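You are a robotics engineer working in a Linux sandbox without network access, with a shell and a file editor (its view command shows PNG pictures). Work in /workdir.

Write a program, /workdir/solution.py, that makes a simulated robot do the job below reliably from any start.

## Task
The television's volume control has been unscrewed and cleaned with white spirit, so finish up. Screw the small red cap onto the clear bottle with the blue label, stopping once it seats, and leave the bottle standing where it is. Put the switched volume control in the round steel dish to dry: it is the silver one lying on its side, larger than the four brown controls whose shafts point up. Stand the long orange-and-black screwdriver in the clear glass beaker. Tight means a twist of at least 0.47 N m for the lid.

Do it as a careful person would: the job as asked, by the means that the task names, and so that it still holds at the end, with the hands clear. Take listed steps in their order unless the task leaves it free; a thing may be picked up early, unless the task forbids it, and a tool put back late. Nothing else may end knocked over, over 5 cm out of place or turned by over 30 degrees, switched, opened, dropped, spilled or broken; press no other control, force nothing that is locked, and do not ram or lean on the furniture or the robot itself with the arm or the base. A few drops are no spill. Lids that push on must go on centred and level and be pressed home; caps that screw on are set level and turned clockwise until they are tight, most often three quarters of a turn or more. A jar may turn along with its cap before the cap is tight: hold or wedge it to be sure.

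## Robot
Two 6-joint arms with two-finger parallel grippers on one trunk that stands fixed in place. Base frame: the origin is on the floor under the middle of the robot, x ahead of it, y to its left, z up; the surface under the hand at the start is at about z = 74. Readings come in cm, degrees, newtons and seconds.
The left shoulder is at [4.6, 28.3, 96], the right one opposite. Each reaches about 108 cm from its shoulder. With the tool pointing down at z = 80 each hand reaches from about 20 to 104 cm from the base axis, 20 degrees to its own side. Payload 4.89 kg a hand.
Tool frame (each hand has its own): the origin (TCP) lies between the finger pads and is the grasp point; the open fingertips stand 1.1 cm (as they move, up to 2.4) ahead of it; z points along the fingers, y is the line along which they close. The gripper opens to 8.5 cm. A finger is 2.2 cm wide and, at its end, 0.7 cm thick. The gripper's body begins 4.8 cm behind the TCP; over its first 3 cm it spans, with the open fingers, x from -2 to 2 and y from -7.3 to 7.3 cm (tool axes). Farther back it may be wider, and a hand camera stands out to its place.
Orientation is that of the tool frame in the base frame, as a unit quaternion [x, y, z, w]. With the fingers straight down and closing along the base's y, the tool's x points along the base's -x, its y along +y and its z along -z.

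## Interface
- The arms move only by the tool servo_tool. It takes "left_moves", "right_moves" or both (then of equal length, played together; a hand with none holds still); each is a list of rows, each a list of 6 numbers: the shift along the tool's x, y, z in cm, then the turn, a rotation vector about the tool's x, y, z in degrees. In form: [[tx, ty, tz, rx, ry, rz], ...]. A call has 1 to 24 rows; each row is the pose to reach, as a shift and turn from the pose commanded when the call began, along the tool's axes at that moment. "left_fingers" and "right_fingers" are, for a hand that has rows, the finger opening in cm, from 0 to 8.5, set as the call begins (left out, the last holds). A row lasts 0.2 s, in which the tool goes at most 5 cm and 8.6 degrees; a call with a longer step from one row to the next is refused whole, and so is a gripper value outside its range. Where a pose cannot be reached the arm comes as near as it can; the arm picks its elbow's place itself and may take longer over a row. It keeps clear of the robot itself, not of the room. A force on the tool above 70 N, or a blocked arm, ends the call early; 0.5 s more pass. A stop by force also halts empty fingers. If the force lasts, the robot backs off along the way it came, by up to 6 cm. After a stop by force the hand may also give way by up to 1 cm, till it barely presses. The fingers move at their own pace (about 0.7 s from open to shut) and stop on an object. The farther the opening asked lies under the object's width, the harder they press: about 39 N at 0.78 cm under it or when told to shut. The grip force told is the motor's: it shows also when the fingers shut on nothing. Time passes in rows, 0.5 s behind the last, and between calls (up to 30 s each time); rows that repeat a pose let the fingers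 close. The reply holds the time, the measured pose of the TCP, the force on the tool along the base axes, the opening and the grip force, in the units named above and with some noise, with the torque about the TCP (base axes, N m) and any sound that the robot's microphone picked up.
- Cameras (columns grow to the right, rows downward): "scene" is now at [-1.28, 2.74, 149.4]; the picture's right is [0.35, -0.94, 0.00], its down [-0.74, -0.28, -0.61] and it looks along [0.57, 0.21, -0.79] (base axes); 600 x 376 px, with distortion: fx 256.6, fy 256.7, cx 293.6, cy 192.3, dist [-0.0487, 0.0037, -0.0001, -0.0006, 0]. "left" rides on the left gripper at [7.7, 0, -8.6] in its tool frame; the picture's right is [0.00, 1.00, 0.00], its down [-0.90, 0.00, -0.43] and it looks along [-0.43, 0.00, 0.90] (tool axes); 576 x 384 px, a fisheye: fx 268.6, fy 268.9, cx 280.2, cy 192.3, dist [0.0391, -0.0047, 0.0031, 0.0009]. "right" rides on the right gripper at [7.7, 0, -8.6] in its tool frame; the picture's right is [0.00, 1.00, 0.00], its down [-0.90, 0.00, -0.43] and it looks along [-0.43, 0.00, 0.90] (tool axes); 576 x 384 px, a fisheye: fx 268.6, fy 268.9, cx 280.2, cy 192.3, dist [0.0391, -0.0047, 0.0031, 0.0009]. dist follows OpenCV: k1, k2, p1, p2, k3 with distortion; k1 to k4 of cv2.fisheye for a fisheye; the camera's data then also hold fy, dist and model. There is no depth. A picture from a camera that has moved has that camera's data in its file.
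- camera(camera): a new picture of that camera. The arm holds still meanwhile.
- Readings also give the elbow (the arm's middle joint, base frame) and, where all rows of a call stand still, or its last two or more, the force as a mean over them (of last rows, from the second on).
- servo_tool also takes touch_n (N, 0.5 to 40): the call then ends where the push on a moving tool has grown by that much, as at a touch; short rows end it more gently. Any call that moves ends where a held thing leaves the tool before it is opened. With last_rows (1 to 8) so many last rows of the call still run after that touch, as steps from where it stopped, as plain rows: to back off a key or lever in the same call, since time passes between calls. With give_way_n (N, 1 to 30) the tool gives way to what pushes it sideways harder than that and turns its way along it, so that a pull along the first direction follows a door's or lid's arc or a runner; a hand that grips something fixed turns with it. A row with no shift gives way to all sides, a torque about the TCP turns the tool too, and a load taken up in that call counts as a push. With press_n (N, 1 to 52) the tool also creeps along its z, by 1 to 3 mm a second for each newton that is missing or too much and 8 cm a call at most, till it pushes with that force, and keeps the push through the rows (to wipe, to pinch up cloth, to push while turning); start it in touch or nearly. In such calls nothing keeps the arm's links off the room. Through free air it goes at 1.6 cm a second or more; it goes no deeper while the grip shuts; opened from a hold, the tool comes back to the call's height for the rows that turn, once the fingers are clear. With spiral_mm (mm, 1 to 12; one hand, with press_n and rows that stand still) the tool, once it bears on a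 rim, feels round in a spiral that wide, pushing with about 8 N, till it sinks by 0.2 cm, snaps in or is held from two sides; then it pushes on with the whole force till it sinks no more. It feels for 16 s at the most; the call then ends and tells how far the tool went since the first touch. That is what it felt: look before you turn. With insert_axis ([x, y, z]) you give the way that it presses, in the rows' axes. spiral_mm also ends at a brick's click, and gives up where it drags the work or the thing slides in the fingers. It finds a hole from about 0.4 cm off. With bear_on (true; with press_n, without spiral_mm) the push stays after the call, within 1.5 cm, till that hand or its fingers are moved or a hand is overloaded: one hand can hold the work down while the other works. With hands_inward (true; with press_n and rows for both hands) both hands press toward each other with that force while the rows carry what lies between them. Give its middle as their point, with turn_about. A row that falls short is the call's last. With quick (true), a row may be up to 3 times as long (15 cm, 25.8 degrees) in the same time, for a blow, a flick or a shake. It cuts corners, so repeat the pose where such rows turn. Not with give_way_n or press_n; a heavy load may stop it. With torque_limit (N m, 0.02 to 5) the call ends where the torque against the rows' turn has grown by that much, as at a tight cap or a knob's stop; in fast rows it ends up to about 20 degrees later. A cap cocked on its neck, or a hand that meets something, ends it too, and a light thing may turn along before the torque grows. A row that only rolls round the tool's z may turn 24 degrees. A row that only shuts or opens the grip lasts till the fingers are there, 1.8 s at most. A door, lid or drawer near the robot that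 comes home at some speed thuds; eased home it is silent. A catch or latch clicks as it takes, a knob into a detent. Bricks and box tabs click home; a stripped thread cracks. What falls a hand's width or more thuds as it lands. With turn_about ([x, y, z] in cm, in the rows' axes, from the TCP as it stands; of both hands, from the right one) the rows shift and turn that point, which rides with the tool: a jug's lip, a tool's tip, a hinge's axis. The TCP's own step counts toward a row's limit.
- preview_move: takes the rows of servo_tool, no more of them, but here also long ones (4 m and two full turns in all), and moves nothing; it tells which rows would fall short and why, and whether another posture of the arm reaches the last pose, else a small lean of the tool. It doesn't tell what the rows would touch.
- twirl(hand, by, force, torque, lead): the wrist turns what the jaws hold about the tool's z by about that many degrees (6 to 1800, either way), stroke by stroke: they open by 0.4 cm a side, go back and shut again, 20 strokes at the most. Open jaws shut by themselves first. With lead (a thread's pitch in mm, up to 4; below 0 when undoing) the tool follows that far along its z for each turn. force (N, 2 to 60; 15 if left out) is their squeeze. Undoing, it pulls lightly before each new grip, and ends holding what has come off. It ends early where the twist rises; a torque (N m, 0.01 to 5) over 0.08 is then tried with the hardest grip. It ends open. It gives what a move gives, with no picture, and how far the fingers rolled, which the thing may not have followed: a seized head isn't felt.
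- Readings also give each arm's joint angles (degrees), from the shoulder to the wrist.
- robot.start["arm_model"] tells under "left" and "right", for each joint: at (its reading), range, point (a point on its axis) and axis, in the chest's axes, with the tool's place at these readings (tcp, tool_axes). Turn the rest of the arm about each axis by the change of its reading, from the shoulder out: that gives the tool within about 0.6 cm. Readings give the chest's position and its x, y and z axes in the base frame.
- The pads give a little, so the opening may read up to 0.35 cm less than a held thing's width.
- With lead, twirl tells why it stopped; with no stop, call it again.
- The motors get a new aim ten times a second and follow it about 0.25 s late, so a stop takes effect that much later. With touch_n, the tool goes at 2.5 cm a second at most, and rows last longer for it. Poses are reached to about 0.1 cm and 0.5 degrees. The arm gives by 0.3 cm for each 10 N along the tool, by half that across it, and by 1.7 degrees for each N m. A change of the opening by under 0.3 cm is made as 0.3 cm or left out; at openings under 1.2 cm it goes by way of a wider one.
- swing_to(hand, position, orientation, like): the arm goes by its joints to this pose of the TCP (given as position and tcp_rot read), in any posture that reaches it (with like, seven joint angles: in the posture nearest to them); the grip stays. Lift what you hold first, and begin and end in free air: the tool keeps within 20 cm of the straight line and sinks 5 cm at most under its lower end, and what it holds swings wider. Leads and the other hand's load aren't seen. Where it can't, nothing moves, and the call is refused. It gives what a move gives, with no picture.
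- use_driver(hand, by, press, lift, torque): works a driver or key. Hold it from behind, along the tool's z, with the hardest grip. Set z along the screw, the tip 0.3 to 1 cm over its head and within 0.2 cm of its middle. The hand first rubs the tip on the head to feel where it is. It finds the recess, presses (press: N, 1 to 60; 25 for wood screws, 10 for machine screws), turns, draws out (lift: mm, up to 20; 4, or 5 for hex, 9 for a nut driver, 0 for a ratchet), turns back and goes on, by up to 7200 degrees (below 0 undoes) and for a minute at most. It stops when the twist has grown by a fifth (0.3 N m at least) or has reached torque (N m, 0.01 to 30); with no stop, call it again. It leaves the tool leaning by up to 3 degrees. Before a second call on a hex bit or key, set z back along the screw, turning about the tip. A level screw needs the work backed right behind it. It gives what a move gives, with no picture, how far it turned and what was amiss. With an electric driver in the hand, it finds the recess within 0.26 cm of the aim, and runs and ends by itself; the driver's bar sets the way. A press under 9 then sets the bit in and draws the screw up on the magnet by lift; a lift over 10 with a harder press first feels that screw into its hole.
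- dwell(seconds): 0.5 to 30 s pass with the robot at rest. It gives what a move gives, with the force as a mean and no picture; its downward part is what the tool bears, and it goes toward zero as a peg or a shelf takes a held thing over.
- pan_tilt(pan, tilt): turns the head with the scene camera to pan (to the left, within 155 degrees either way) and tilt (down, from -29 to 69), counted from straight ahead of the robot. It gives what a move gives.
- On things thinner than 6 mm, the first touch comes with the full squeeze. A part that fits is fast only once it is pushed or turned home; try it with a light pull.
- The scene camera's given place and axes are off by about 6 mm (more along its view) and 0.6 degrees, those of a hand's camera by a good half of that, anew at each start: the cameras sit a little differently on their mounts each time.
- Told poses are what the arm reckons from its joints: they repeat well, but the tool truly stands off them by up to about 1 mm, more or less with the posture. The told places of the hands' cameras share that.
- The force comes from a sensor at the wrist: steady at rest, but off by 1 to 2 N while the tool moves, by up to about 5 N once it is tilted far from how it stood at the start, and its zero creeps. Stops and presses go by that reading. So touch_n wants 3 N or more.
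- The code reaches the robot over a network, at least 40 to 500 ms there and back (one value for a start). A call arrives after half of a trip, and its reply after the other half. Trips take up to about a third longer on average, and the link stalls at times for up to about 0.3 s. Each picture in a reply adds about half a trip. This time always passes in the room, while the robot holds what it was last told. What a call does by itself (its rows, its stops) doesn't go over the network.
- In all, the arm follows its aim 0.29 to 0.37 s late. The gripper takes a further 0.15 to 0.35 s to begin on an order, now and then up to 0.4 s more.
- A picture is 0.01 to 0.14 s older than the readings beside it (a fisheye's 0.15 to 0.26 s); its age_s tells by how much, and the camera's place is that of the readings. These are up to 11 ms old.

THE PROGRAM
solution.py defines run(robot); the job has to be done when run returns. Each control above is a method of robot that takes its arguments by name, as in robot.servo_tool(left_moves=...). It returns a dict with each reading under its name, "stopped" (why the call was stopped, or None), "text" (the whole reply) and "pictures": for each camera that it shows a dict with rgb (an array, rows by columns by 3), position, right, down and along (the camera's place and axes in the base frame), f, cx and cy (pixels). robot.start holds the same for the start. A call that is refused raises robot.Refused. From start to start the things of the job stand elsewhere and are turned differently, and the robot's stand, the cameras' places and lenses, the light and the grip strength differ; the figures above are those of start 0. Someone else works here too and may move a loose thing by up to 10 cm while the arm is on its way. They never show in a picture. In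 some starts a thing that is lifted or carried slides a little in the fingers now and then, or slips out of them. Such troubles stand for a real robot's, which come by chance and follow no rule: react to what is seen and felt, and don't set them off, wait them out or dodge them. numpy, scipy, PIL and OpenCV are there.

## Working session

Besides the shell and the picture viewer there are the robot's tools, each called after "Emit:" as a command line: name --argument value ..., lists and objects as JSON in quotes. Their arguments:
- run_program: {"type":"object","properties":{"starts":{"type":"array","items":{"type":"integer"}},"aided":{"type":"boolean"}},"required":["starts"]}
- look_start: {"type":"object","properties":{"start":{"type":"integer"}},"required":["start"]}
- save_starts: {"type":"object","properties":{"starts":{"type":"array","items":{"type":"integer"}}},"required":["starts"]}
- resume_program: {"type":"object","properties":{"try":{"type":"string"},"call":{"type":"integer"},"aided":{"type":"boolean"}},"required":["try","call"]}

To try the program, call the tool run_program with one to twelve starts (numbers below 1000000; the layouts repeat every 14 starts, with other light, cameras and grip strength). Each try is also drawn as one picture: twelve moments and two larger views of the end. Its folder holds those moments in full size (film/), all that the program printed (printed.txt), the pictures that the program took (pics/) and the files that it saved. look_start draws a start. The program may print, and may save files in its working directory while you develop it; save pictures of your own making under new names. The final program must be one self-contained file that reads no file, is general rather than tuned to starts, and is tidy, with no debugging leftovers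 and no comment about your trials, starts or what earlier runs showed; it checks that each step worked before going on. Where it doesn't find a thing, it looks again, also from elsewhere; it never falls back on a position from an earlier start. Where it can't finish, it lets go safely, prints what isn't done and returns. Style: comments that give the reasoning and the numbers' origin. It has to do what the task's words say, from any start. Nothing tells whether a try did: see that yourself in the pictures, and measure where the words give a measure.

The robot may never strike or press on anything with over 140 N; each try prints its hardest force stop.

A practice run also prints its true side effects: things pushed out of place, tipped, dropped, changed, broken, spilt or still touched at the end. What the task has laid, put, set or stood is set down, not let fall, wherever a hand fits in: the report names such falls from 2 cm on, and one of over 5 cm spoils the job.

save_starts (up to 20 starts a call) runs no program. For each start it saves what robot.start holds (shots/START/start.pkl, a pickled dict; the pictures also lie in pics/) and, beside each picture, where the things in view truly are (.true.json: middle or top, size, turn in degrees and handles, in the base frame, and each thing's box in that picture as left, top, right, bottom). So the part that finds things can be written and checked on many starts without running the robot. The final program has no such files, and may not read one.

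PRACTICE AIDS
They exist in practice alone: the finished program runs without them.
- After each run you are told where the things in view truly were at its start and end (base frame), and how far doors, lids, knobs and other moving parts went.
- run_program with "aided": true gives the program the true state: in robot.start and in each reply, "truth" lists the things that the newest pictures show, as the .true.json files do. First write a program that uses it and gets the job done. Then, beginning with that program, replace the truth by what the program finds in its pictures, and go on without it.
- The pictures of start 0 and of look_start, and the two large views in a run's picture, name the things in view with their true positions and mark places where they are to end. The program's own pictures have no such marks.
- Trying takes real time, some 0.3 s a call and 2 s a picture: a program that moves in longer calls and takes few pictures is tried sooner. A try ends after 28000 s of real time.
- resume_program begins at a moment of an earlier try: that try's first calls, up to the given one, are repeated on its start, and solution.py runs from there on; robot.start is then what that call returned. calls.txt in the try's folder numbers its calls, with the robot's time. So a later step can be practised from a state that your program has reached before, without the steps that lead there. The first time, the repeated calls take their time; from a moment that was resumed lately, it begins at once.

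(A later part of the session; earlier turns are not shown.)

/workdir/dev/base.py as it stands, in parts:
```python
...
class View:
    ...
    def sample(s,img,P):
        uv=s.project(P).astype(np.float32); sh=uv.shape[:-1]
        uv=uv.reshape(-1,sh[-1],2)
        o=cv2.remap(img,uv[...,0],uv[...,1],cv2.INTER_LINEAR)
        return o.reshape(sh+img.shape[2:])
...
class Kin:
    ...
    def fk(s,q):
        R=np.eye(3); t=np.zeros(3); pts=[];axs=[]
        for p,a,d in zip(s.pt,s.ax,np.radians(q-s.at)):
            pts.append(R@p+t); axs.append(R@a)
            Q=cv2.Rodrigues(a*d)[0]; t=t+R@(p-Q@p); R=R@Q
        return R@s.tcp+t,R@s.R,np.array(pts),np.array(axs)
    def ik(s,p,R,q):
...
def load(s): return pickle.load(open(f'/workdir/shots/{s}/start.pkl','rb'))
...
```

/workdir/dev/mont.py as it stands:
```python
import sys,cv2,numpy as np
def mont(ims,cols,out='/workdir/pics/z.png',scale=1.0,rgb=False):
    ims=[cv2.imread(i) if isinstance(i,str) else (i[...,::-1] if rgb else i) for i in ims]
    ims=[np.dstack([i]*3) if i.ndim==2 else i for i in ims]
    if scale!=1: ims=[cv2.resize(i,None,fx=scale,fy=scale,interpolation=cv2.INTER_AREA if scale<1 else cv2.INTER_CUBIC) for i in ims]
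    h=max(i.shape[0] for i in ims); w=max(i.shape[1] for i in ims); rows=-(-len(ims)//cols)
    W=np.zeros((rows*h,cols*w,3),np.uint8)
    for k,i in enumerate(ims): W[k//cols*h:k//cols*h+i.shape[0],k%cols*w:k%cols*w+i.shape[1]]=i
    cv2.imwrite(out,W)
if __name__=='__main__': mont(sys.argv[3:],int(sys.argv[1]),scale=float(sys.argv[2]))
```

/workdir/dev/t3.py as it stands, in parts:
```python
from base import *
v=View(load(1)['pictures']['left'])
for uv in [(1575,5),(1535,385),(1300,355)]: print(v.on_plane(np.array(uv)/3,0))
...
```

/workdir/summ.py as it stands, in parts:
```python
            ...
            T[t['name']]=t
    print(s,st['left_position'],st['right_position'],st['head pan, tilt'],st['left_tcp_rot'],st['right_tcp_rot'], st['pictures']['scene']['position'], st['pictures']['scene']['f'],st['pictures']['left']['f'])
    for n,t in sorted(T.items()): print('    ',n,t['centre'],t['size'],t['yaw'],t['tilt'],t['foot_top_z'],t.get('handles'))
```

```bash
cd /workdir/dev && cat > t4.py <<'E'
from base import *
from mont import mont
S=pickle.load(open('../runs/003_start1/shots.pkl','rb'))
ims=[]
for k,ax in ((1,0),(2,1),(3,1),(4,0)):
    c,r=S[k]; v=View(r['pictures'][c]); p=np.array(r['right_position']); R=Rot.from_quat(r['right_tcp_rot']).as_matrix()
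    step=1/14
    Z,U=np.meshgrid(np.arange(-30,4,step),np.arange(-12,13,step),indexing='ij')
    P=p+Z[...,None]*R[:,2]+U[...,None]*R[:,ax]
    im=(255*(v.sample(v.rgb,P)/255.)**0.55).astype(np.uint8)
    for z in range(-30,4,2): y=int((z+30)/step); im[y,::7]=(255,255,0); cv2.putText(im,str(z),(0,y),0,0.35,(255,255,0))
    for u in range(-12,13,2): x=int((u+12)/step); im[::7,x]=(0,255,255); cv2.putText(im,str(u),(x,470),0,0.35,(0,0,255))
    ims.append(im)
mont(ims,4,rgb=True)
E
python3 t4.py
```

```text
Traceback (most recent call last):
  File "/workdir/dev/t4.py", line 6, in <module>
    c,r=S[k]; v=View(r['pictures'][c]); p=np.array(r['right_position']); R=Rot.from_quat(r['right_tcp_rot']).as_matrix()
                                                   ~^^^^^^^^^^^^^^^^^^
KeyError: 'right_position'
```

View /workdir/pics/z.png

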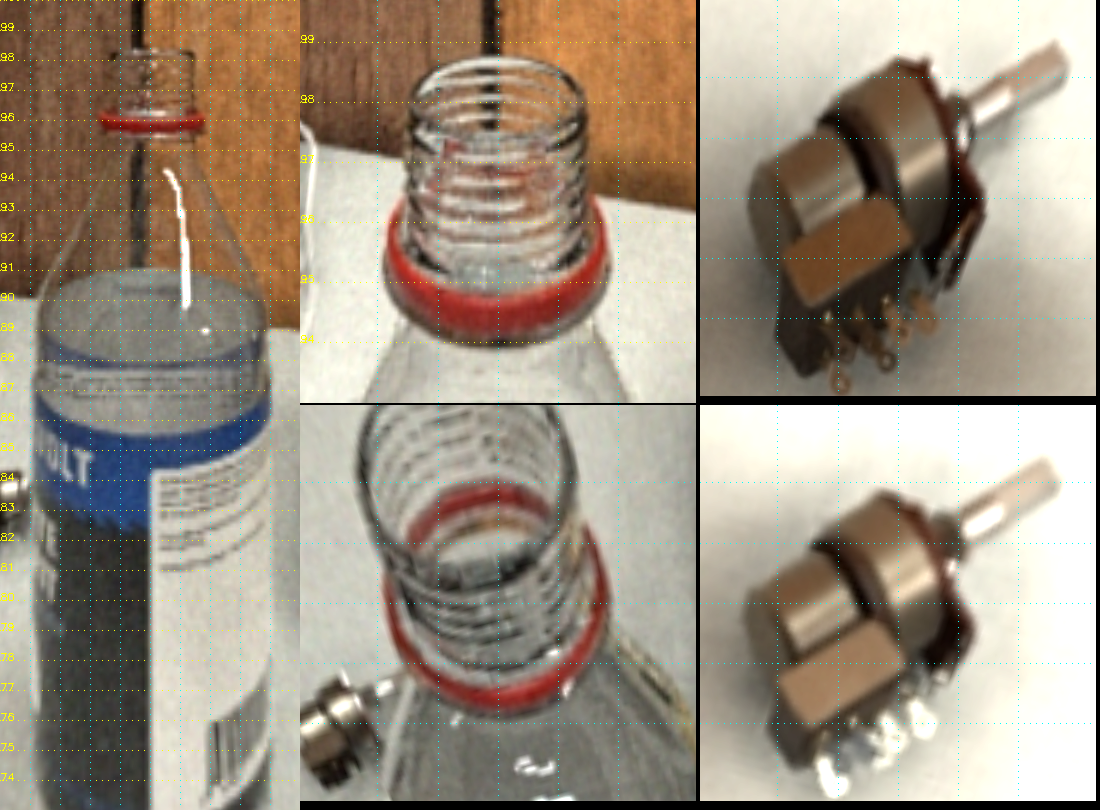

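```bash
cd /workdir/dev && sed -i "s/p=np.array(r\['right_position'\]); R=Rot.from_quat(r\['right_tcp_rot'\]).as_matrix()/p=np.array([62,-12,95.]); R=tool_axes(90*ax,0); print(list(r))/" t4.py && python3 t4.py
```

```text
['stopped', 'text', 'taken', 'truth', 'pictures']
['stopped', 'text', 'taken', 'truth', 'pictures']
['stopped', 'text', 'taken', 'truth', 'pictures']
['stopped', 'text', 'taken', 'truth', 'pictures']
```

View /workdir/pics/z.png

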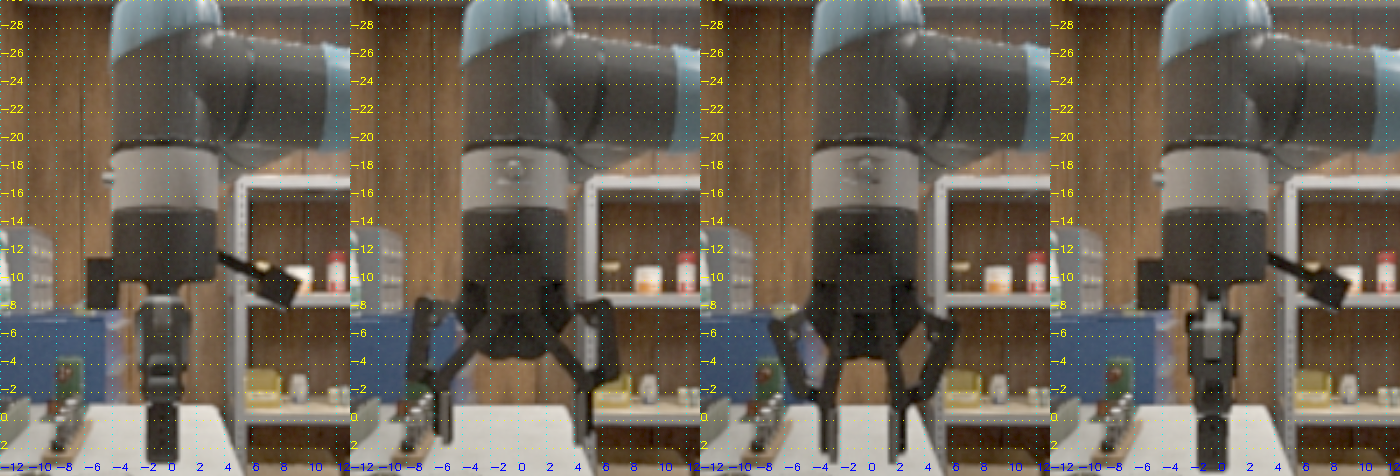

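```bash
cd /workdir/dev
cat > p_head.py <<'E'
import cv2
import numpy as np
from scipy import ndimage
from scipy.optimize import least_squares
from scipy.spatial.transform import Rotation

# Lengths are in cm, angles in degrees, places in the base frame.
TABLE = 74.0
UP = np.array([0.0, 0.0, 1.0])

CAP_RADIUS, CAP_HEIGHT = 1.72, 2.2
BOTTLE_RADIUS, BOTTLE_TOP = 3.8, TABLE + 24.3
DISH_RADIUS, DISH_TOP = 7.3, TABLE + 4.2
BEAKER_RADIUS, BEAKER_TOP = 3.55, TABLE + 9.5


class Trouble(Exception):
    """A step did not work out; the text says what was seen or felt."""


def unit(v):
    v = np.asarray(v, float)
    return v / np.maximum(np.linalg.norm(v, axis=-1, keepdims=True), 1e-9)


def level(heading):
    """The level unit vector with this heading."""
    a = np.radians(heading)
    return np.stack([np.cos(a), np.sin(a), np.zeros_like(a)], -1)


def bearing(v):
    return np.degrees(np.arctan2(v[..., 1], v[..., 0]))


def wrap(angle):
    return (angle + 180.0) % 360.0 - 180.0


def at_height(place, z):
    return np.array([place[0], place[1], z])


def apart(a, b):
    """Level distance between two places."""
    return float(np.hypot(a[0] - b[0], a[1] - b[1]))

E
cat > p_arm.py <<'E'

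# ---------------------------------------------------------------- the arms
# A pose is [x, y, z, heading, lean]. The fingers always close along a level
# line; they point down at lean 0 and swing up toward the heading as it grows.

def pose_at(place, heading, lean):
    return np.array([*place, heading, lean], float)


def tool_axes(pose):
    """The tool's x, y and z as columns, for one pose or an array of them."""
    pose = np.asarray(pose, float)
    ahead, side = level(pose[..., 3]), level(pose[..., 3] + 90)
    lean = np.radians(pose[..., 4])[..., None]
    z = ahead * np.sin(lean) - UP * np.cos(lean)
    return np.stack([np.cross(side, z), side, z], -1)


def shifted(pose, by):
    return pose + np.array([*by, 0.0, 0.0])


def backed(pose, distance):
    """The pose drawn back along its fingers."""
    return shifted(pose, -distance * tool_axes(pose)[:, 2])


def between(waypoints, step=3.5, turn=7.0):
    """The waypoints joined by straight rows, without the first pose."""
    rows = []
    for a, b in zip(waypoints[:-1], waypoints[1:]):
        d = b - a
        n = int(np.ceil(max(np.linalg.norm(d[:3]) / step, np.hypot(*d[3:]) / turn, 1)))
        rows += [a + d * (i + 1) / n for i in range(n)]
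    return np.array(rows)


def fingertip(gap):
    """How far the tips stand ahead of the TCP: 1.1 cm open, 2.4 cm shut."""
    return np.interp(gap, [0, 2, 3.5, 5, 6.5, 7.5, 8.5], [2.4, 2.4, 2.3, 2.1, 1.8, 1.5, 1.1])


def hand_balls(gap):
    """Balls [x, y, z, radius] in the tool frame that cover the hand and its camera."""
    tip, y = fingertip(gap), gap / 2
    balls = [(0, 0, -7, 2.6), (0, 0, -12, 4.2), (0, 0, -16, 4.2), (0, 0, -20, 4.2),
             (0, 0, -24, 4.6), (0, 0, -27.5, 4.4), (8.2, 0, -9.6, 2.1), (5.3, 0, -11, 1.6)]
    for s in (1, -1):
        balls += [(x, s * (y + 0.4), tip - z, 0.55) for x in (-0.65, 0.65) for z in (0.5, 1.7, 2.9)]
        balls += [(0, s * (y + 1.4), tip - 4.8, 1.7), (0, s * (4.4 + 0.15 * gap), tip - 8.7, 2.0),
                  (0, s * 3.0, -7.5, 2.2)]
    return np.array(balls, float)


class Arm:
    """One arm: where it is, what it can reach, and its moves."""

    def __init__(self, job, side):
        self.job, self.side = job, side
        start = job.robot.start
        model = start["arm_model"][side]
        point = np.array(model["point"]) @ np.array(start["chest axes"]) + start["chest position"]
        self.base, elbow, wrist, _, centre = point[0], *point[3:]
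        across = np.array(model["axis"][1]) @ np.array(start["chest axes"])

        def flat(v):
            return np.linalg.norm(v - across * (v @ across))

        self.upper, self.fore = flat(elbow - self.base), flat(wrist - elbow)
        self.link, self.offset = flat(centre - wrist), (centre - self.base) @ across
        self.hand = np.linalg.norm(np.array(model["tcp"]) - model["point"][6]) + 10.0
        self.home = pose_at((45, np.sign(self.base[1]) * 32, TABLE + 38), 0, 0)

    def read(self, name):
        return np.array(self.job.reading[f"{self.side}_{name}"], float)

    @property
    def gap(self):
        return float(self.read("finger_gap"))

    @property
    def frame(self):
        return self.read("position"), Rotation.from_quat(self.read("tcp_rot")).as_matrix()

    @property
    def pose(self):
        place, axes = self.frame
        heading = bearing(axes[:, 1]) - 90
        lean = np.degrees(np.arctan2(axes[:, 2] @ level(heading), -axes[2, 2]))
        return self.unwound(pose_at(place, heading, lean))

    def facing(self, place):
        """The heading of the arm's plane when its wrist is over this place."""
        d = np.asarray(place)[..., :2] - self.base[:2]
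        reach = np.maximum(np.linalg.norm(d, axis=-1), 20)
        return bearing(d) - np.degrees(np.arcsin(self.offset / reach))

    def unwound(self, pose):
        """The same pose with the heading that the last joint reaches without a full turn."""
        middle = self.facing(pose[:3] - self.hand * tool_axes(pose)[:, 2])
        return pose_at(pose[:3], middle + wrap(pose[3] - middle), pose[4])

    def solve(self, poses, gap):
        """Closed-form posture (elbow up) for each pose: whether it is comfortably
        within reach, and balls that cover hand, wrist and forearm."""
        poses = np.atleast_2d(poses)
        axes = tool_axes(poses)
        x, z = axes[..., 0], axes[..., 2]
        centre = poses[:, :3] - self.hand * z
        plane = self.facing(centre)
        ahead, across = level(plane), level(plane + 90)
        link = unit(np.cross(z, across))
        wrist = centre - self.link * link - self.offset * across
        out, up = ((wrist - self.base) * ahead).sum(1), wrist[:, 2] - self.base[2]
        span = np.hypot(out, up)
        cos_bend = (span ** 2 - self.upper ** 2 - self.fore ** 2) / (2 * self.upper * self.fore)
        bend = np.arccos(np.clip(cos_bend, -1, 1))
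        rise = np.arctan2(up, out) + np.arctan2(self.fore * np.sin(bend),
                                                self.upper + self.fore * np.cos(bend))
        elbow = self.base + self.upper * (ahead * np.cos(rise)[:, None] + UP * np.sin(rise)[:, None])
        roll = np.degrees(np.arccos(np.clip(-(x * link).sum(1), -1, 1)))
        # Stay off the stretched and the folded elbow, the wrist's singularity
        # and the last joint's stop at 175 degrees.
        good = ((bend > np.radians(12)) & (bend < np.radians(150)) & (roll < 168)
                & (np.abs((z * across).sum(1)) < 0.9))
        local = hand_balls(gap)
        places = [poses[:, None, :3] + np.einsum("nij,kj->nki", axes, local[:, :3])]
        radii = list(local[:, 3])
        for t in (0.5, 1.0, 1.15):
            places.append((centre - t * self.link * link)[:, None])
            radii.append(4.6)
        for t in (0.5, 0.0):
            places.append((wrist + t * self.offset * across)[:, None])
            radii.append(4.8)
        for t in np.linspace(0.15, 1, 6):
            places.append((wrist + t * (elbow - wrist))[:, None])
            radii.append(5.0)
        return good, np.concatenate(places, 1), np.array(radii)

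    def send(self, rows, fingers=None, **options):
        """One servo call; the rows are relative to the tool."""
        if fingers is not None:
            options[f"{self.side}_fingers"] = float(np.clip(fingers, 0, 8.5))
        options[f"{self.side}_moves"] = np.round(rows, 3).tolist()
        self.job.reading = self.job.robot.servo_tool(**options)
        return self.job.reading["stopped"]

    def follow(self, poses, **options):
        """Goes through the poses; gives the reason if the robot stopped early."""
        for first in range(0, len(poses), 24):
            part = poses[first:first + 24]
            place, axes = self.frame
            turns = Rotation.from_matrix(axes.T @ tool_axes(part)).as_rotvec(degrees=True)
            stopped = self.send(np.hstack([(part[:, :3] - place) @ axes, turns]), **options)
            if stopped:
                return stopped
        return None

    def line(self, goal, step=2.0, **options):
        return self.follow(between([self.pose, self.unwound(goal)], step), **options)

    def fingers(self, gap):
        self.send(np.zeros((4, 6)), fingers=gap)

E
cat > t5.py <<'E'
exec(open('p_head.py').read()); exec(open('p_arm.py').read())
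import base
class J: pass
j=J(); j.robot=J(); j.robot.start=base.load(0); j.reading=j.robot.start
for side in ['left','right']:
    a=Arm(j,side); print(a.upper,a.fore,a.link,a.offset,a.hand,a.pose)
    k=base.Kin(j.robot.start['arm_model'][side],j.reading['chest position'],j.reading['chest axes'])
    for P in [(80,0,90,-30,40),(60,-10,80,40,-20),(85,-5,99,15,30)]:
        g,pl,r=a.solve(np.array(P,float),8.5); q=k.ik(np.array(P[:3],float),tool_axes(P),k.at)
        if q is not None: print(g,np.round(q),np.round(k.fk(q)[2][2],1),np.round(pl[0,-1],1),np.round(k.fk(q)[2][3],1),np.round(pl[0,-7],1))
E
python3 t5.py
```

```text
42.49723220928062 39.20046111559993 14.142901379602002 -13.406620536264807 24.21 [ 50.75  23.77 111.97   0.     0.  ]
[ True] [ 18.  44.  84. 168.  83.  -9.] [ 33.9  32.  126.4] [ 33.7  32.8 126.9] [ 63.2  22.3 102.2] [60.4 23.9 99.6]
[ True] [ 28.  48.  73. 113.  72.  66.] [ 33.7  26.7 124.4] [ 31.6  28.6 127.1] [ 63.5  11.2 104.1] [ 60.1  13.7 104.7]
[ True] [ 27.  55.  42. 120. 110.  38.] [ 36.5  25.4 120.5] [ 34.3  27.3 124.1] [ 71.    7.4 116. ] [ 67.9   9.8 114.4]
42.50006417738295 39.202104020888 14.140537469210756 13.393816535752636 24.200007042251777 [ 51.99 -20.89 120.39   0.     0.  ]
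[ True] [ 30.  51.  66. 140. 124.  53.] [ 34.5 -25.  122.6] [ 33.3 -26.5 124.6] [ 64.8  -7.8 104.6] [ 61.8 -10.3 103. ]
[ True] [ 21.  41.  83. 105.  96. -18.] [ 31.8 -31.4 128.1] [ 29.1 -33.2 130.6] [ 62.  -19.9 106. ] [ 58.6 -22.  107.3]
[ True] [ 16.  42.  67. 139.  91.   1.] [ 33.  -33.3 127.6] [ 31.2 -34.5 129.3] [ 68.6 -22.8 115. ] [ 65.4 -24.4 112.9]
```

```bash
cd /workdir/dev && python3 - <<'E'
s=open('p_arm.py').read()
old=s[s.index('        point = np.array(model["point"])'):s.index('        def flat(v):')]
new='''        chest = np.array(start["chest axes"])
        self.base, _, _, elbow, wrist, on_link, _ = model["point"] @ chest + start["chest position"]
        across, along = model["axis"][1] @ chest, model["tool_axes"][2] @ chest
        tcp = model["tcp"] @ chest + start["chest position"]
        self.hand = (tcp - on_link) @ along
        centre = tcp - self.hand * along

'''
s=s.replace(old,new).replace('''        self.hand = np.linalg.norm(np.array(model["tcp"]) - model["point"][6]) + 10.0\n''','')
open('p_arm.py','w').write(s)
E
python3 t5.py
```

```text
42.49723220928062 39.20046111559993 9.998420822425274 -13.404467200855729 24.21110100004405 [5.0750000e+01 2.3770000e+01 1.1197000e+02 1.0658141e-14 0.0000000e+00]
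[ True] [ 18.  44.  84. 168.  83.  -9.] [ 33.9  32.  126.4] [ 34.2  32.6 126.4] [ 63.2  22.3 102.2] [ 63.4  22.9 102.2]
[ True] [ 28.  48.  73. 113.  72.  66.] [ 33.7  26.7 124.4] [ 34.   27.3 124.4] [ 63.5  11.2 104.1] [ 63.8  11.8 104.1]
[ True] [ 27.  55.  42. 120. 110.  38.] [ 36.5  25.4 120.5] [ 36.8  26.  120.5] [ 71.    7.4 116. ] [ 71.3   8.  116.1]
42.50006417738295 39.202104020888 10.00411134306608 13.399640586808372 24.196260000250412 [ 5.19900000e+01 -2.08900000e+01  1.20390000e+02 -1.77635684e-15
  0.00000000e+00]
[ True] [ 30.  51.  66. 140. 124.  53.] [ 34.5 -25.  122.6] [ 34.8 -25.6 122.6] [ 64.8  -7.8 104.6] [ 65.1  -8.4 104.6]
[ True] [ 21.  41.  83. 105.  96. -18.] [ 31.8 -31.4 128.1] [ 32.  -32.1 128.1] [ 62.  -19.9 106. ] [ 62.3 -20.6 106. ]
[ True] [ 16.  42.  67. 139.  91.   1.] [ 33.  -33.3 127.6] [ 33.2 -34.  127.6] [ 68.6 -22.8 115. ] [ 68.8 -23.4 115. ]
```

```bash
cd /workdir/dev && cat > x_cap.py <<'E'
import pickle
class Job:
    def __init__(s,robot):
        s.robot=robot; s.reading=robot.start; s.L=Arm(s,'left'); s.R=Arm(s,'right'); s.shots=[]; s.T={}
        s.upd(robot.start)
    def upd(s,r):
        for t in r.get('truth',[]): s.T[t['name']]=t
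    def snap(s,c):
        r=s.robot.camera(camera=c); s.upd(r); s.shots.append((c,r,s.reading)); return r
    def log(s,tag):
        r=s.reading
        print(tag,r['t'],'|',r['stopped'],'| R',np.round(s.R.pose,2),r['right_force'],r['right_torque'],r['right_finger_gap'],r['right_gripper_force'],'| L',r['left_force'],r['left_torque'],r['left_finger_gap'],r['left_gripper_force'],[l for l in r['text'].split('\n') if not l.startswith(('left','right','chest','head','t:'))])
def run(robot):
    j=Job(robot); L,R=j.L,j.R
    b=np.array(j.T['white spirit bottle']['centre']); lean=30
    R.line(pose_at((62,5,92),20,lean),3.5); j.snap('right')
    print(list(j.T))
    c=np.array(j.T['lid']['centre'])
    def on_cap(foot,h): return pose_at(foot+UP*2.75-0.3*level(h),h,lean)
    g=on_cap(at_height(c,TABLE),20)
    R.line(shifted(g,(0,0,6)),fingers=5.5); j.snap('right')
    R.line(g,1.0); j.log('down'); R.fingers(0); j.log('grip'); j.snap('right')
    R.line(shifted(g,(0,0,6))); j.snap('right'); j.log('lift')
    R.line(shifted(g,(0,0,28)),3.5)
    h0=R.facing(b)+35
    top=at_height(b,BOTTLE_TOP)
    R.line(on_cap(top+UP*3,h0),3.5); j.snap('right'); j.log('above')
    hold=pose_at(at_height(b,86.5)-0.6*level(-50),-50,65)
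    L.line(shifted(backed(hold,12),(0,0,8)),3.5); L.line(shifted(hold,-9*level(-50))); j.snap('left'); L.line(hold,1.0); j.log('round'); j.snap('left')
    L.fingers(7.0); j.log('held'); j.snap('right'); j.snap('scene'); print(j.T['white spirit bottle'])
    R.line(on_cap(top+UP*0.4,h0),1.0); j.snap('right'); j.log('near')
    R.line(on_cap(top-UP*2.2,h0),0.25,touch_n=4); j.log('touch'); j.snap('right'); print(j.T['lid'])
    def turn(by,n,**kw):
        p,A=R.frame; d=A.T@-UP
        R.send([[0,0,0,*(d*by*(i+1)/n)] for i in range(n)],turn_about=list(A.T@(0.3*level(R.pose[3]))),**kw)
    for k in range(12):
        p,A=R.frame; d=list(A.T@-UP)
        for m in range(2):
            p,A=R.frame; d=list(A.T@-UP)
            turn(35,14,press_n=6,insert_axis=d,torque_limit=0.3); j.log(f'turn{k}')
            if j.reading['stopped']: break
        j.snap('right'); print(j.T['lid'],j.T['white spirit bottle'])
        if j.reading['stopped']: break
        R.fingers(5.0); turn(-70,10); R.fingers(0); j.log('regrip')
    j.reading=robot.dwell(seconds=1); j.log('dwell')
    R.fingers(5.5); j.log('open'); j.snap('right'); R.line(shifted(R.pose,(0,0,4))); j.snap('right')
    L.fingers(8.5); L.line(shifted(hold,-9*level(-50))); j.snap('left')
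    pickle.dump(j.shots,open('shots.pkl','wb'))
E
cat p_head.py p_arm.py x_cap.py > ../solution.py
```

```text
(no output)
```

Emit:
run_program --starts '[1]' --aided true

```text
start 1: the program ran to its end; ended at 101 s after 53 calls; force stops 0; side effects: none; picture: runs/004_start1/film.png
truly, at the start (base frame, cm): white spirit bottle middle [87.5, -5.9, 86.1], turned -145.0 degrees; switched volume control middle [97.3, 4.5, 75.2], turned -58.0 degrees; steel parts dish middle [55.8, 28.7, 76.1], turned -167.0 degrees; cross screwdriver middle [62.4, -7.6, 75.5], turned -73.0 degrees; lab beaker middle [69.0, -36.8, 78.7], turned 94.0 degrees; lid middle [70.0, 10.0, 75.1], turned -90.0 degrees
truly, at the end (base frame, cm): white spirit bottle middle [87.5, -5.9, 86.1], turned -148.0 degrees; switched volume control middle [97.3, 4.5, 75.2], turned -58.0 degrees; steel parts dish middle [55.8, 28.7, 76.1], turned -167.0 degrees; cross screwdriver middle [62.4, -7.6, 75.5], turned -73.0 degrees; lab beaker middle [69.0, -36.8, 78.7], turned 94.0 degrees; lid middle [87.5, -5.9, 97.6], turned 45.0 degrees; volume shaft middle [99.4, 2.3, 75.2], turned to 0.0 degrees (shut 0.0, open 300.0); small electrolytic capacitor middle [90.8, 17.6, 74.3], turned -55.0 degrees; turret board middle [83.0, -17.5, 74.9], turned -96.0 degrees; small electrolytic capacitor middle [91.6, 18.6, 74.3], turned -56.0 degrees; four-lug terminal strip middle [96.2, 17.4, 74.3], turned -139.0 degrees; 1M control shaft middle [99.8, 16.7, 76.4], turned to 0.0 degrees (shut 0.0, open 280.0); six-lug terminal strip middle [95.6, 20.0, 74.3], turned -135.0 degrees; rotary potentiometer middle [99.5, 17.1, 74.9], turned 126.0 degrees; 500R control shaft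 middle [102.6, 17.9, 76.5], turned to 0.0 degrees (shut 0.0, open 280.0); rotary potentiometer middle [102.6, 18.3, 75.1], turned 92.0 degrees
truly, parts that move: 1M control shaft turns from 0 (shut) to 280 (open) degrees: 0 at the start, 0 to 0 on the way, 0 at the end; volume shaft turns from 0 (shut) to 300 (open) degrees: 0 at the start, 0 to 0 on the way, 0 at the end; 50K control shaft turns from 0 (shut) to 280 (open) degrees: 0 at the start, 0 to 0 on the way, 0 at the end; meter range dial turns from 0 (shut) to 180 (open) degrees: 0 at the start, 0 to 0 on the way, 0 at the end; 500R control shaft turns from 0 (shut) to 280 (open) degrees: 0 at the start, 0 to 0 on the way, 0 at the end; 250K control shaft turns from 0 (shut) to 280 (open) degrees: 0 at the start, 0 to 0 on the way, 0 at the end
4, 0.26, 0.08] 3.38 31.9 | L [2.3, 4.1, -3.3] [-0.57, -0.25, -0.42] 7.3 11.0 []
turn1 59.8 | None | R [ 87.21  -5.79  99.08 -19.15  31.01] [0.3, -2.5, 7.0] [0.2, 0.33, 0.07] 3.38 31.8 | L [2.1, 5.1, -3.2] [-0.54, -0.19, -0.42] 7.3 10.8 []
{'name': 'lid', 'centre': [87.5, -5.9, 97.7], 'size': [3.5, 3.5, 2.2], 'yaw': 161.0, 'tilt': 0, 'foot_top_z': [96.6, 98.8]} {'name': 'white spirit bottle', 'centre': [87.5, -5.9, 86.2], 'size': [7.6, 7.6, 24.3], 'yaw': -145.0, 'tilt': 0, 'foot_top_z': [74.0, 98.3]}
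regrip 68.1 | None | R [87.36 -6.06 98.71 50.4  31.08] [0.6, -0.2, -0.5] [0.1, 0.08, 0.03] 3.46 31.8 | L [1.8, 4.0, -3.2] [-0.55, -0.19, -0.45] 7.3 10.8 []
turn2 71.8 | None | R [87.29 -5.94 98.66 15.43 31.18] [1.6, -2.2, 7.1] [0.19, 0.05, 0.11] 3.46 31.6 | L [2.1, 4.1, -3.2] [-0.58, -0.17, -0.47] 7.3 11.1 []
turn2 75.6 | None | R [ 87.31  -5.78  98.64 -19.53  31.34] [0.4, -3.4, 6.8] [0.23, 0.03, 0.13] 3.46 31.9 | L [2.4, 5.0, -3.3] [-0.6, -0.08, -0.44] 7.3 11.2 []
{'name': 'lid', 'centre': [87.5, -5.8, 97.6], 'size': [3.5, 3.5, 2.2], 'yaw': 91.0, 'tilt': 0, 'foot_top_z': [96.5, 98.7]} {'name': 'white spirit bottle', 'centre': [87.5, -5.9, 86.2], 'size': [7.6, 7.6, 24.3], 'yaw': -146.0, 'tilt': 0, 'foot_top_z': [74.0, 98.3]}
regrip 83.8 | None | R [87.32 -6.1  98.33 50.41 31.23] [0.0, -0.3, -0.9] [0.07, -0.03, 0.01] 3.46 31.6 | L [1.3, 4.0, -3.2] [-0.52, -0.18, -0.34] 7.3 11.4 []
turn3 87.6 | None | R [87.21 -5.98 98.27 15.54 31.28] [0.6, -1.2, 7.3] [0.06, 0.17, 0.17] 3.46 32.2 | L [2.0, 4.2, -3.1] [-0.5, -0.15, -0.51] 7.3 10.9 []
turn3 89.7 | stopped in row 5 (right hand): the torque grew by the amount asked; the commanded pose is now the measured one | R [87.2  -5.95 98.27  5.37 31.25] [0.7, -1.1, 0.4] [0.13, 0.1, -0.15] 3.46 32.1 | L [1.5, 3.9, -3.4] [-0.62, -0.14, -0.26] 7.3 10.8 ['stopped in row 5 (right hand): the torque grew by the amount asked; the commanded pose is now the measured one']
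{'name': 'lid', 'centre': [87.5, -5.9, 97.6], 'size': [3.5, 3.5, 2.2], 'yaw': 46.0, 'tilt': 0, 'foot_top_z': [96.5, 98.7]} {'name': 'white spirit bottle', 'centre': [87.5, -5.9, 86.1], 'size': [7.6, 7.6, 24.3], 'yaw': -147.0, 'tilt': 0, 'foot_top_z': [74.0, 98.3]}
dwell 92.0 | None | R [87.2  -5.94 98.27  5.37 31.36] [0.7, -0.9, 0.3] [0.14, 0.08, -0.14] 3.46 31.6 | L [1.9, 3.6, -3.3] [-0.59, -0.27, -0.23] 7.3 10.8 []
open 94.1 | None | R [87.21 -5.92 98.26  5.59 31.13] [0.5, -0.8, -0.3] [0.13, 0.06, 0.05] 5.51 0.1 | L [1.6, 3.7, -3.0] [-0.54, -0.17, -0.36] 7.3 10.7 []
```

```bash
cd /workdir; head -20 runs/004_start1/printed.txt | cut -c1-330; ls runs/004_start1/pics/*.png | wc -l; python3 dev/mont.py 3 0.8 $(ls runs/004_start1/pics/*.png | grep -v 000_ | sed -n '2,5p;7,11p;15,17p')
```

```text
['white spirit bottle', 'switched volume control', 'steel parts dish', 'cross screwdriver', 'lab beaker', 'lid', 'brown-black-brown resistor', 'red-red-brown resistor', 'turret board', 'small snap bushing', 'large snap bushing', 'taped neon lamp packet', 'four-lug terminal strip']
down 8.6 | None | R [69.76  9.91 76.8  20.39 30.02] [0.4, -0.6, 0.6] [0.08, 0.12, 0.07] 5.51 0.0 | L [0.1, -0.4, -0.3] [0.04, 0.0, -0.01] 8.51 0.1 []
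grip 10.9 | None | R [69.77  9.9  76.81 20.39 30.02] [0.4, -0.6, 0.7] [0.07, 0.13, 0.06] 3.46 31.3 | L [0.0, -0.4, -0.3] [0.05, -0.01, -0.01] 8.51 0.1 []
lift 12.9 | None | R [69.76  9.86 82.71 19.93 30.02] [0.6, -0.5, -0.5] [0.08, 0.06, 0.04] 3.46 31.5 | L [0.2, -0.4, -0.1] [0.04, 0.01, -0.02] 8.51 0.0 []
above 18.1 | None | R [ 87.29  -6.16 104.05  50.2   29.91] [0.1, 0.4, -0.4] [-0.04, 0.0, 0.0] 3.46 31.5 | L [-0.4, 0.0, -0.1] [0.01, -0.05, 0.0] 8.51 0.0 []
round 27.6 | None | R [ 87.28  -6.14 104.04  50.07  29.88] [0.3, 0.3, -0.9] [0.01, 0.01, -0.01] 3.46 31.9 | L [2.3, 3.6, -3.2] [-0.53, -0.17, -0.42] 8.51 0.1 []
held 30.1 | None | R [ 87.28  -6.14 104.04  50.07  29.88] [0.3, 0.3, -0.8] [-0.01, 0.01, -0.01] 3.46 31.4 | L [1.7, 3.9, -2.9] [-0.52, -0.15, -0.38] 7.3 11.2 []
{'name': 'white spirit bottle', 'centre': [87.5, -5.9, 86.1], 'size': [7.6, 7.6, 24.3], 'yaw': -145.0, 'tilt': 0, 'foot_top_z': [74.0, 98.3]}
near 32.6 | None | R [ 87.29  -6.13 101.47  50.07  29.88] [0.3, 0.3, -0.3] [-0.04, 0.05, 0.0] 3.46 31.8 | L [2.1, 4.1, -3.3] [-0.53, -0.2, -0.46] 7.3 11.2 []
touch 36.0 | stopped in row 10 (right hand): the force on the tool changed by as much as was asked; the commanded pose now lies on the row's line, as far along as the tool got | R [87.32 -6.1  99.54 50.69 30.22] [-0.1, 0.2, 0.2] [-0.04, 0.02, 0.0] 3.46 31.8 | L [2.3, 4.3, -3.2] [-0.53, -0.19, -0.41] 7.3 11.4 ["stopped in row 10 
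{'name': 'lid', 'centre': [87.5, -5.9, 97.9], 'size': [3.5, 3.5, 2.2], 'yaw': -60.0, 'tilt': 0, 'foot_top_z': [96.7, 99.0]}
turn0 40.2 | None | R [87.24 -5.97 99.53 15.7  30.31] [-0.6, -2.3, 5.9] [-0.2, 0.22, 0.09] 3.46 32.2 | L [2.1, 4.2, -3.6] [-0.6, -0.23, -0.47] 7.3 10.8 []
turn0 44.0 | None | R [ 87.23  -5.84  99.49 -19.32  30.42] [1.1, -2.4, 7.5] [-0.28, 0.22, 0.09] 3.46 31.8 | L [2.0, 4.7, -3.3] [-0.49, -0.19, -0.5] 7.3 11.0 []
{'name': 'lid', 'centre': [87.5, -5.9, 97.8], 'size': [3.5, 3.5, 2.2], 'yaw': -129.0, 'tilt': 0, 'foot_top_z': [96.7, 98.9]} {'name': 'white spirit bottle', 'centre': [87.5, -5.9, 86.2], 'size': [7.6, 7.6, 24.3], 'yaw': -145.0, 'tilt': 0, 'foot_top_z': [74.0, 98.3]}
regrip 52.3 | None | R [87.3  -6.09 99.15 50.52 30.87] [0.8, -0.1, -0.8] [0.07, 0.05, 0.02] 3.38 31.9 | L [1.5, 4.7, -3.2] [-0.51, -0.19, -0.4] 7.3 11.1 []
turn1 56.0 | None | R [87.25 -5.96 99.09 15.71 30.95] [-0.9, -1.6, 5.5] [0.04, 0.26, 0.08] 3.38 31.9 | L [2.3, 4.1, -3.3] [-0.57, -0.25, -0.42] 7.3 11.0 []
turn1 59.8 | None | R [ 87.21  -5.79  99.08 -19.15  31.01] [0.3, -2.5, 7.0] [0.2, 0.33, 0.07] 3.38 31.8 | L [2.1, 5.1, -3.2] [-0.54, -0.19, -0.42] 7.3 10.8 []
{'name': 'lid', 'centre': [87.5, -5.9, 97.7], 'size': [3.5, 3.5, 2.2], 'yaw': 161.0, 'tilt': 0, 'foot_top_z': [96.6, 98.8]} {'name': 'white spirit bottle', 'centre': [87.5, -5.9, 86.2], 'size': [7.6, 7.6, 24.3], 'yaw': -145.0, 'tilt': 0, 'foot_top_z': [74.0, 98.3]}
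regrip 68.1 | None | R [87.36 -6.06 98.71 50.4  31.08] [0.6, -0.2, -0.5] [0.1, 0.08, 0.03] 3.46 31.8 | L [1.8, 4.0, -3.2] [-0.55, -0.19, -0.45] 7.3 10.8 []
turn2 71.8 | None | R [87.29 -5.94 98.66 15.43 31.18] [1.6, -2.2, 7.1] [0.19, 0.05, 0.11] 3.46 31.6 | L [2.1, 4.1, -3.2] [-0.58, -0.17, -0.47] 7.3 11.1 []
21
```

View /workdir/pics/z.png

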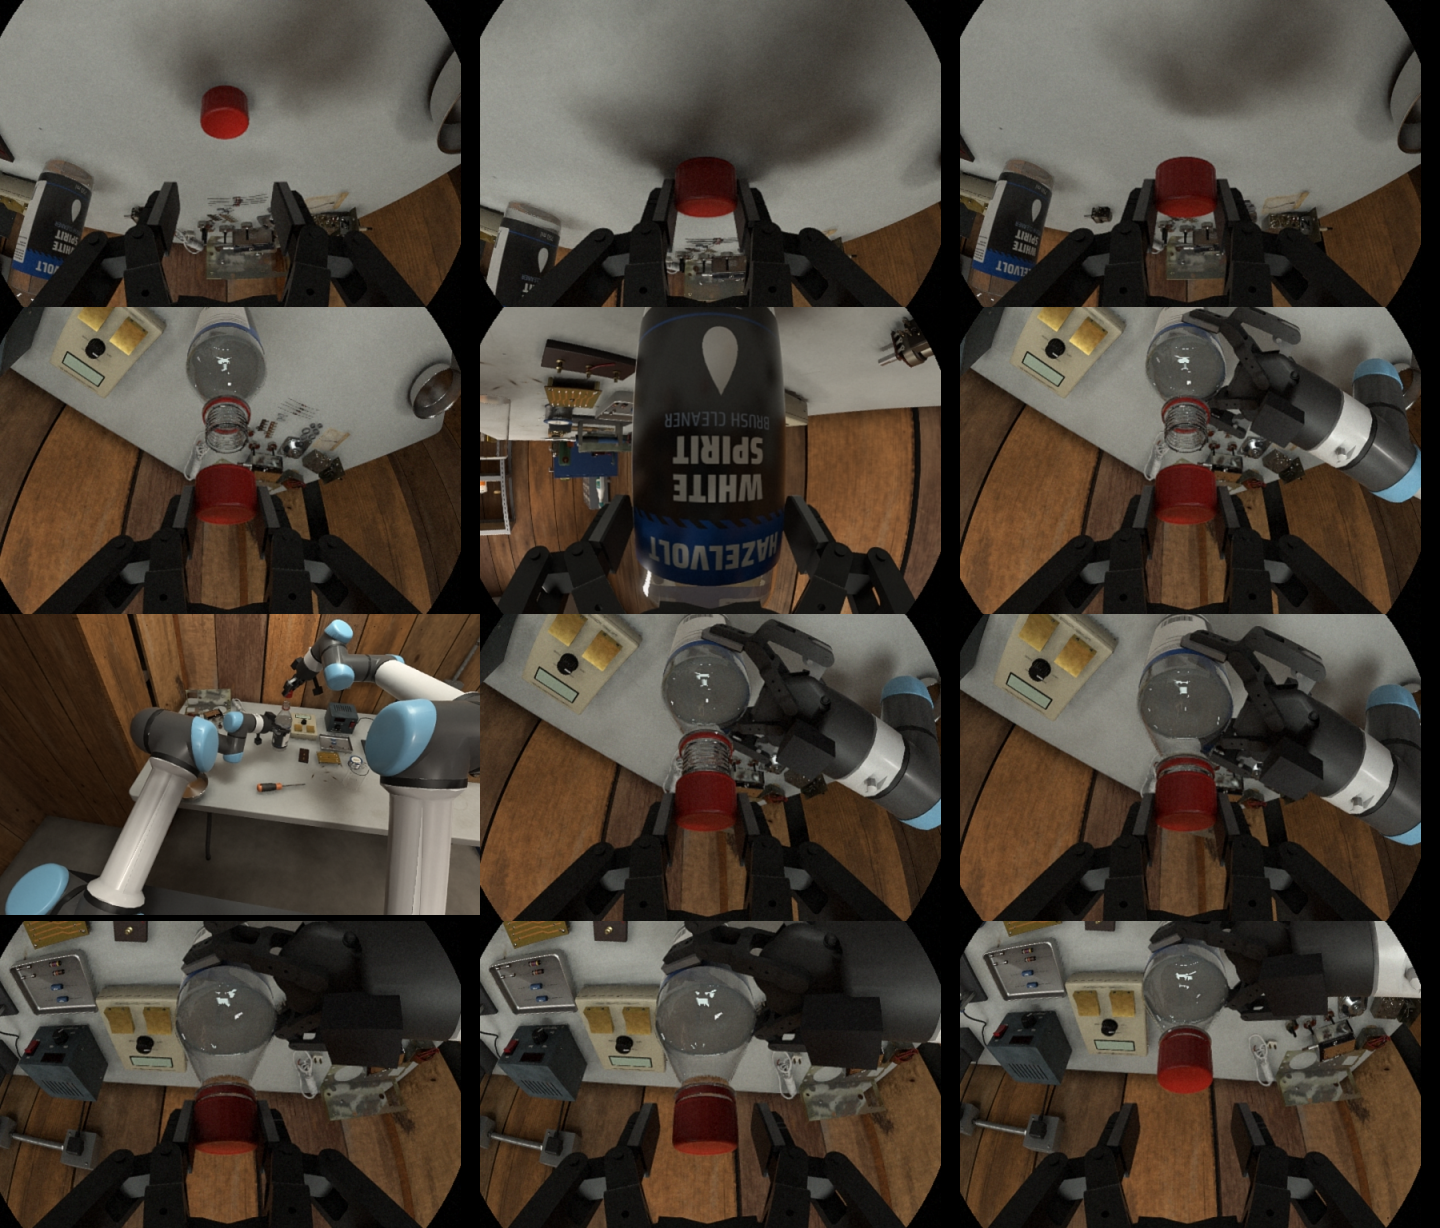

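```bash
cd /workdir/dev; sed -n '36,46p' ../runs/004_start1/calls.txt; python3 - <<'E'
s=open('x_cap.py').read()
s=s[:s.index('def run(robot):')]+'''
def run(robot):
    print(list(robot.start))
    j=Job(robot); L,R=j.L,j.R
    def turn(by,n,still=0,**kw):
        p,A=R.frame; d=A.T@-UP
        R.send([[0,0,0,*(d*by*min(1,(i+1)/n))] for i in range(n+still)],turn_about=list(A.T@(0.3*level(R.pose[3]))),**kw)
    L.fingers(6.0); j.log('firm')
    for k in range(30):
        turn(1.5,1,3); r=j.reading
        print(k,np.round(R.pose,2),r['right_force'],r['right_torque'],r['left_torque'],r['right_finger_gap'],r['stopped'],[l for l in r['text'].split('\\n') if not l.startswith(('left','right','chest','head','t:'))],end=' ')
        if k%3==2: j.snap('right'); print(j.T['lid']['yaw'],j.T['white spirit bottle']['yaw'],end='')
        print()
    R.fingers(5.5); j.log('open')
'''
open('x_cap2.py','w').write(s)
E
cat p_head.py p_arm.py x_cap2.py > ../solution.py
```

```text
36 68.1 s servo_tool
37 71.8 s servo_tool
38 75.6 s servo_tool
39 75.9 s camera
40 78.6 s servo_tool
41 81.5 s servo_tool
42 83.8 s servo_tool
43 87.6 s servo_tool
44 89.7 s servo_tool
45 90.0 s camera
46 92.0 s dwell
```

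Emit:
resume_program --try "004_start1" --call 43 --aided true

```text
start 1: the program ran to its end; ended at 150 s after 42 calls; force stops 0; side effects: spirit is still touched; picture: runs/005_start1/film.png
truly, at the start (base frame, cm): white spirit bottle middle [87.5, -5.9, 86.1], turned -145.0 degrees; switched volume control middle [97.3, 4.5, 75.2], turned -58.0 degrees; steel parts dish middle [55.8, 28.7, 76.1], turned -167.0 degrees; cross screwdriver middle [62.4, -7.6, 75.5], turned -73.0 degrees; lab beaker middle [69.0, -36.8, 78.7], turned 94.0 degrees; lid middle [70.0, 10.0, 75.1], turned -90.0 degrees
truly, at the end (base frame, cm): white spirit bottle middle [87.4, -5.9, 86.1], turned -154.0 degrees; switched volume control middle [97.3, 4.5, 75.2], turned -58.0 degrees; steel parts dish middle [55.8, 28.7, 76.1], turned -167.0 degrees; cross screwdriver middle [62.4, -7.6, 75.5], turned -73.0 degrees; lab beaker middle [69.0, -36.8, 78.7], turned 94.0 degrees; lid middle [87.4, -5.9, 97.6], turned 26.0 degrees; turret board middle [83.0, -17.5, 74.9], turned -96.0 degrees; meter range dial middle [103.3, -17.5, 79.1], turned to 0.0 degrees (shut 0.0, open 180.0); component meter middle [103.5, -17.5, 76.6], turned -90.0 degrees; circuit board middle [82.5, -28.5, 74.8], turned -86.0 degrees; 1M control shaft middle [99.8, 16.7, 76.4], turned to 0.0 degrees (shut 0.0, open 280.0); four-lug terminal strip middle [96.2, 17.4, 74.3], turned -139.0 degrees; rotary potentiometer middle [99.5, 17.1, 74.9], turned 126.0 degrees; yellow-violet-red power resistor middle [89.5, -31.0, 74.8], turned -90.0 degrees; brown-black-orange power resistor middle [91.1, -31.0, 74.8], turned -88.0 degrees; six-lug terminal strip middle [95.6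, 20.0, 74.3], turned -135.0 degrees
truly, parts that move: meter range dial turns from 0 (shut) to 180 (open) degrees: 0 at the start, 0 to 0 on the way, 0 at the end; 500R control shaft turns from 0 (shut) to 280 (open) degrees: 0 at the start, 0 to 0 on the way, 0 at the end; 1M control shaft turns from 0 (shut) to 280 (open) degrees: 0 at the start, 0 to 0 on the way, 0 at the end
.2, 7.4] [0.29, 0.05, 0.58] [-0.66, -0.19, -0.95] 3.46 None [] 
10 [87.2  -5.89 98.28 -0.16 31.47] [0.7, -2.4, 7.2] [0.17, 0.01, 0.6] [-0.61, -0.21, -0.98] 3.46 None [] 
11 [87.23 -5.88 98.27 -1.61 31.68] [0.0, -3.0, 6.9] [0.21, 0.04, 0.68] [-0.6, -0.18, -0.99] 3.46 None [] 40.0 -147.0
12 [87.25 -5.85 98.27 -2.91 31.57] [0.0, -3.1, 7.2] [0.19, 0.03, 0.65] [-0.57, -0.13, -1.02] 3.46 None [] 
13 [87.25 -5.88 98.26 -4.44 31.6 ] [0.1, -3.3, 7.5] [0.15, -0.05, 0.7] [-0.55, -0.15, -1.03] 3.46 None [] 
14 [87.28 -5.86 98.25 -5.81 31.6 ] [0.4, -3.0, 6.2] [0.12, -0.02, 0.7] [-0.55, -0.14, -1.04] 3.46 None [] 38.0 -147.0
15 [87.27 -5.85 98.24 -7.48 31.63] [0.9, -3.3, 6.0] [0.2, 0.03, 0.68] [-0.56, -0.21, -1.0] 3.46 None [] 
16 [87.29 -5.85 98.24 -9.02 31.55] [1.1, -3.0, 6.0] [0.26, 0.02, 0.7] [-0.56, -0.16, -0.96] 3.38 None [] 
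17 [ 87.26  -5.83  98.24 -10.3   31.56] [0.9, -3.6, 6.3] [0.26, -0.03, 0.69] [-0.56, -0.14, -0.95] 3.38 None [] 35.0 -150.0
18 [ 87.27  -5.82  98.22 -11.92  31.73] [0.5, -4.2, 6.5] [0.16, 0.01, 0.7] [-0.53, -0.1, -0.96] 3.38 None [] 
19 [ 87.25  -5.78  98.21 -13.71  31.68] [0.7, -4.0, 5.5] [0.25, -0.05, 0.59] [-0.58, -0.1, -0.87] 3.38 None [] 
20 [ 87.27  -5.77  98.22 -14.74  31.68] [0.1, -3.3, 5.8] [0.32, -0.04, 0.63] [-0.6, -0.08, -0.9] 3.38 None [] 32.0 -153.0
21 [ 87.25  -5.77  98.21 -16.88  31.76] [1.1, -3.5, 6.4] [0.32, -0.06, 0.53] [-0.61, -0.13, -0.85] 3.38 None [] 
22 [ 87.27  -5.76  98.19 -17.89  31.81] [1.4, -3.5, 6.2] [0.38, -0.06, 0.66] [-0.62, -0.17, -0.96] 3.38 None [] 
23 [ 87.24  -5.79  98.19 -19.18  31.6 ] [2.0, -3.4, 6.5] [0.3, -0.14, 0.77] [-0.6, -0.18, -1.08] 3.38 None [] 30.0 -155.0
24 [ 87.28  -5.77  98.19 -20.83  31.74] [0.3, -2.7, 5.6] [0.42, 0.09, 0.71] [-0.59, -0.12, -0.99] 3.38 None [] 
25 [ 87.24  -5.8   98.18 -22.24  31.66] [1.2, -3.1, 5.3] [0.27, -0.04, 0.79] [-0.55, -0.18, -1.07] 3.38 None [] 
26 [ 87.25  -5.79  98.18 -23.61  31.77] [1.5, -3.3, 6.5] [0.27, 0.04, 0.86] [-0.52, -0.17, -1.15] 3.38 None [] 27.0 -155.0
27 [ 87.3   -5.74  98.18 -24.97  31.85] [1.4, -4.2, 7.1] [0.21, 0.11, 0.84] [-0.59, -0.12, -1.16] 3.38 None [] 
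28 [ 87.28  -5.76  98.18 -26.71  31.75] [2.3, -3.7, 6.7] [0.28, -0.05, 0.93] [-0.55, -0.2, -1.18] 3.38 None [] 
29 [ 87.28  -5.75  98.18 -28.14  31.81] [1.6, -3.8, 5.8] [0.26, 0.01, 0.9] [-0.59, -0.15, -1.22] 3.38 None [] 24.0 -156.0
open 150.2 | None | R [ 87.31  -5.83  98.19 -27.48  31.84] [0.5, -1.5, 0.7] [0.25, 0.13, 0.09] 5.47 0.1 | L [0.3, 4.9, -0.9] [-0.47, -0.17, -0.42] 6.92 29.1 []
```

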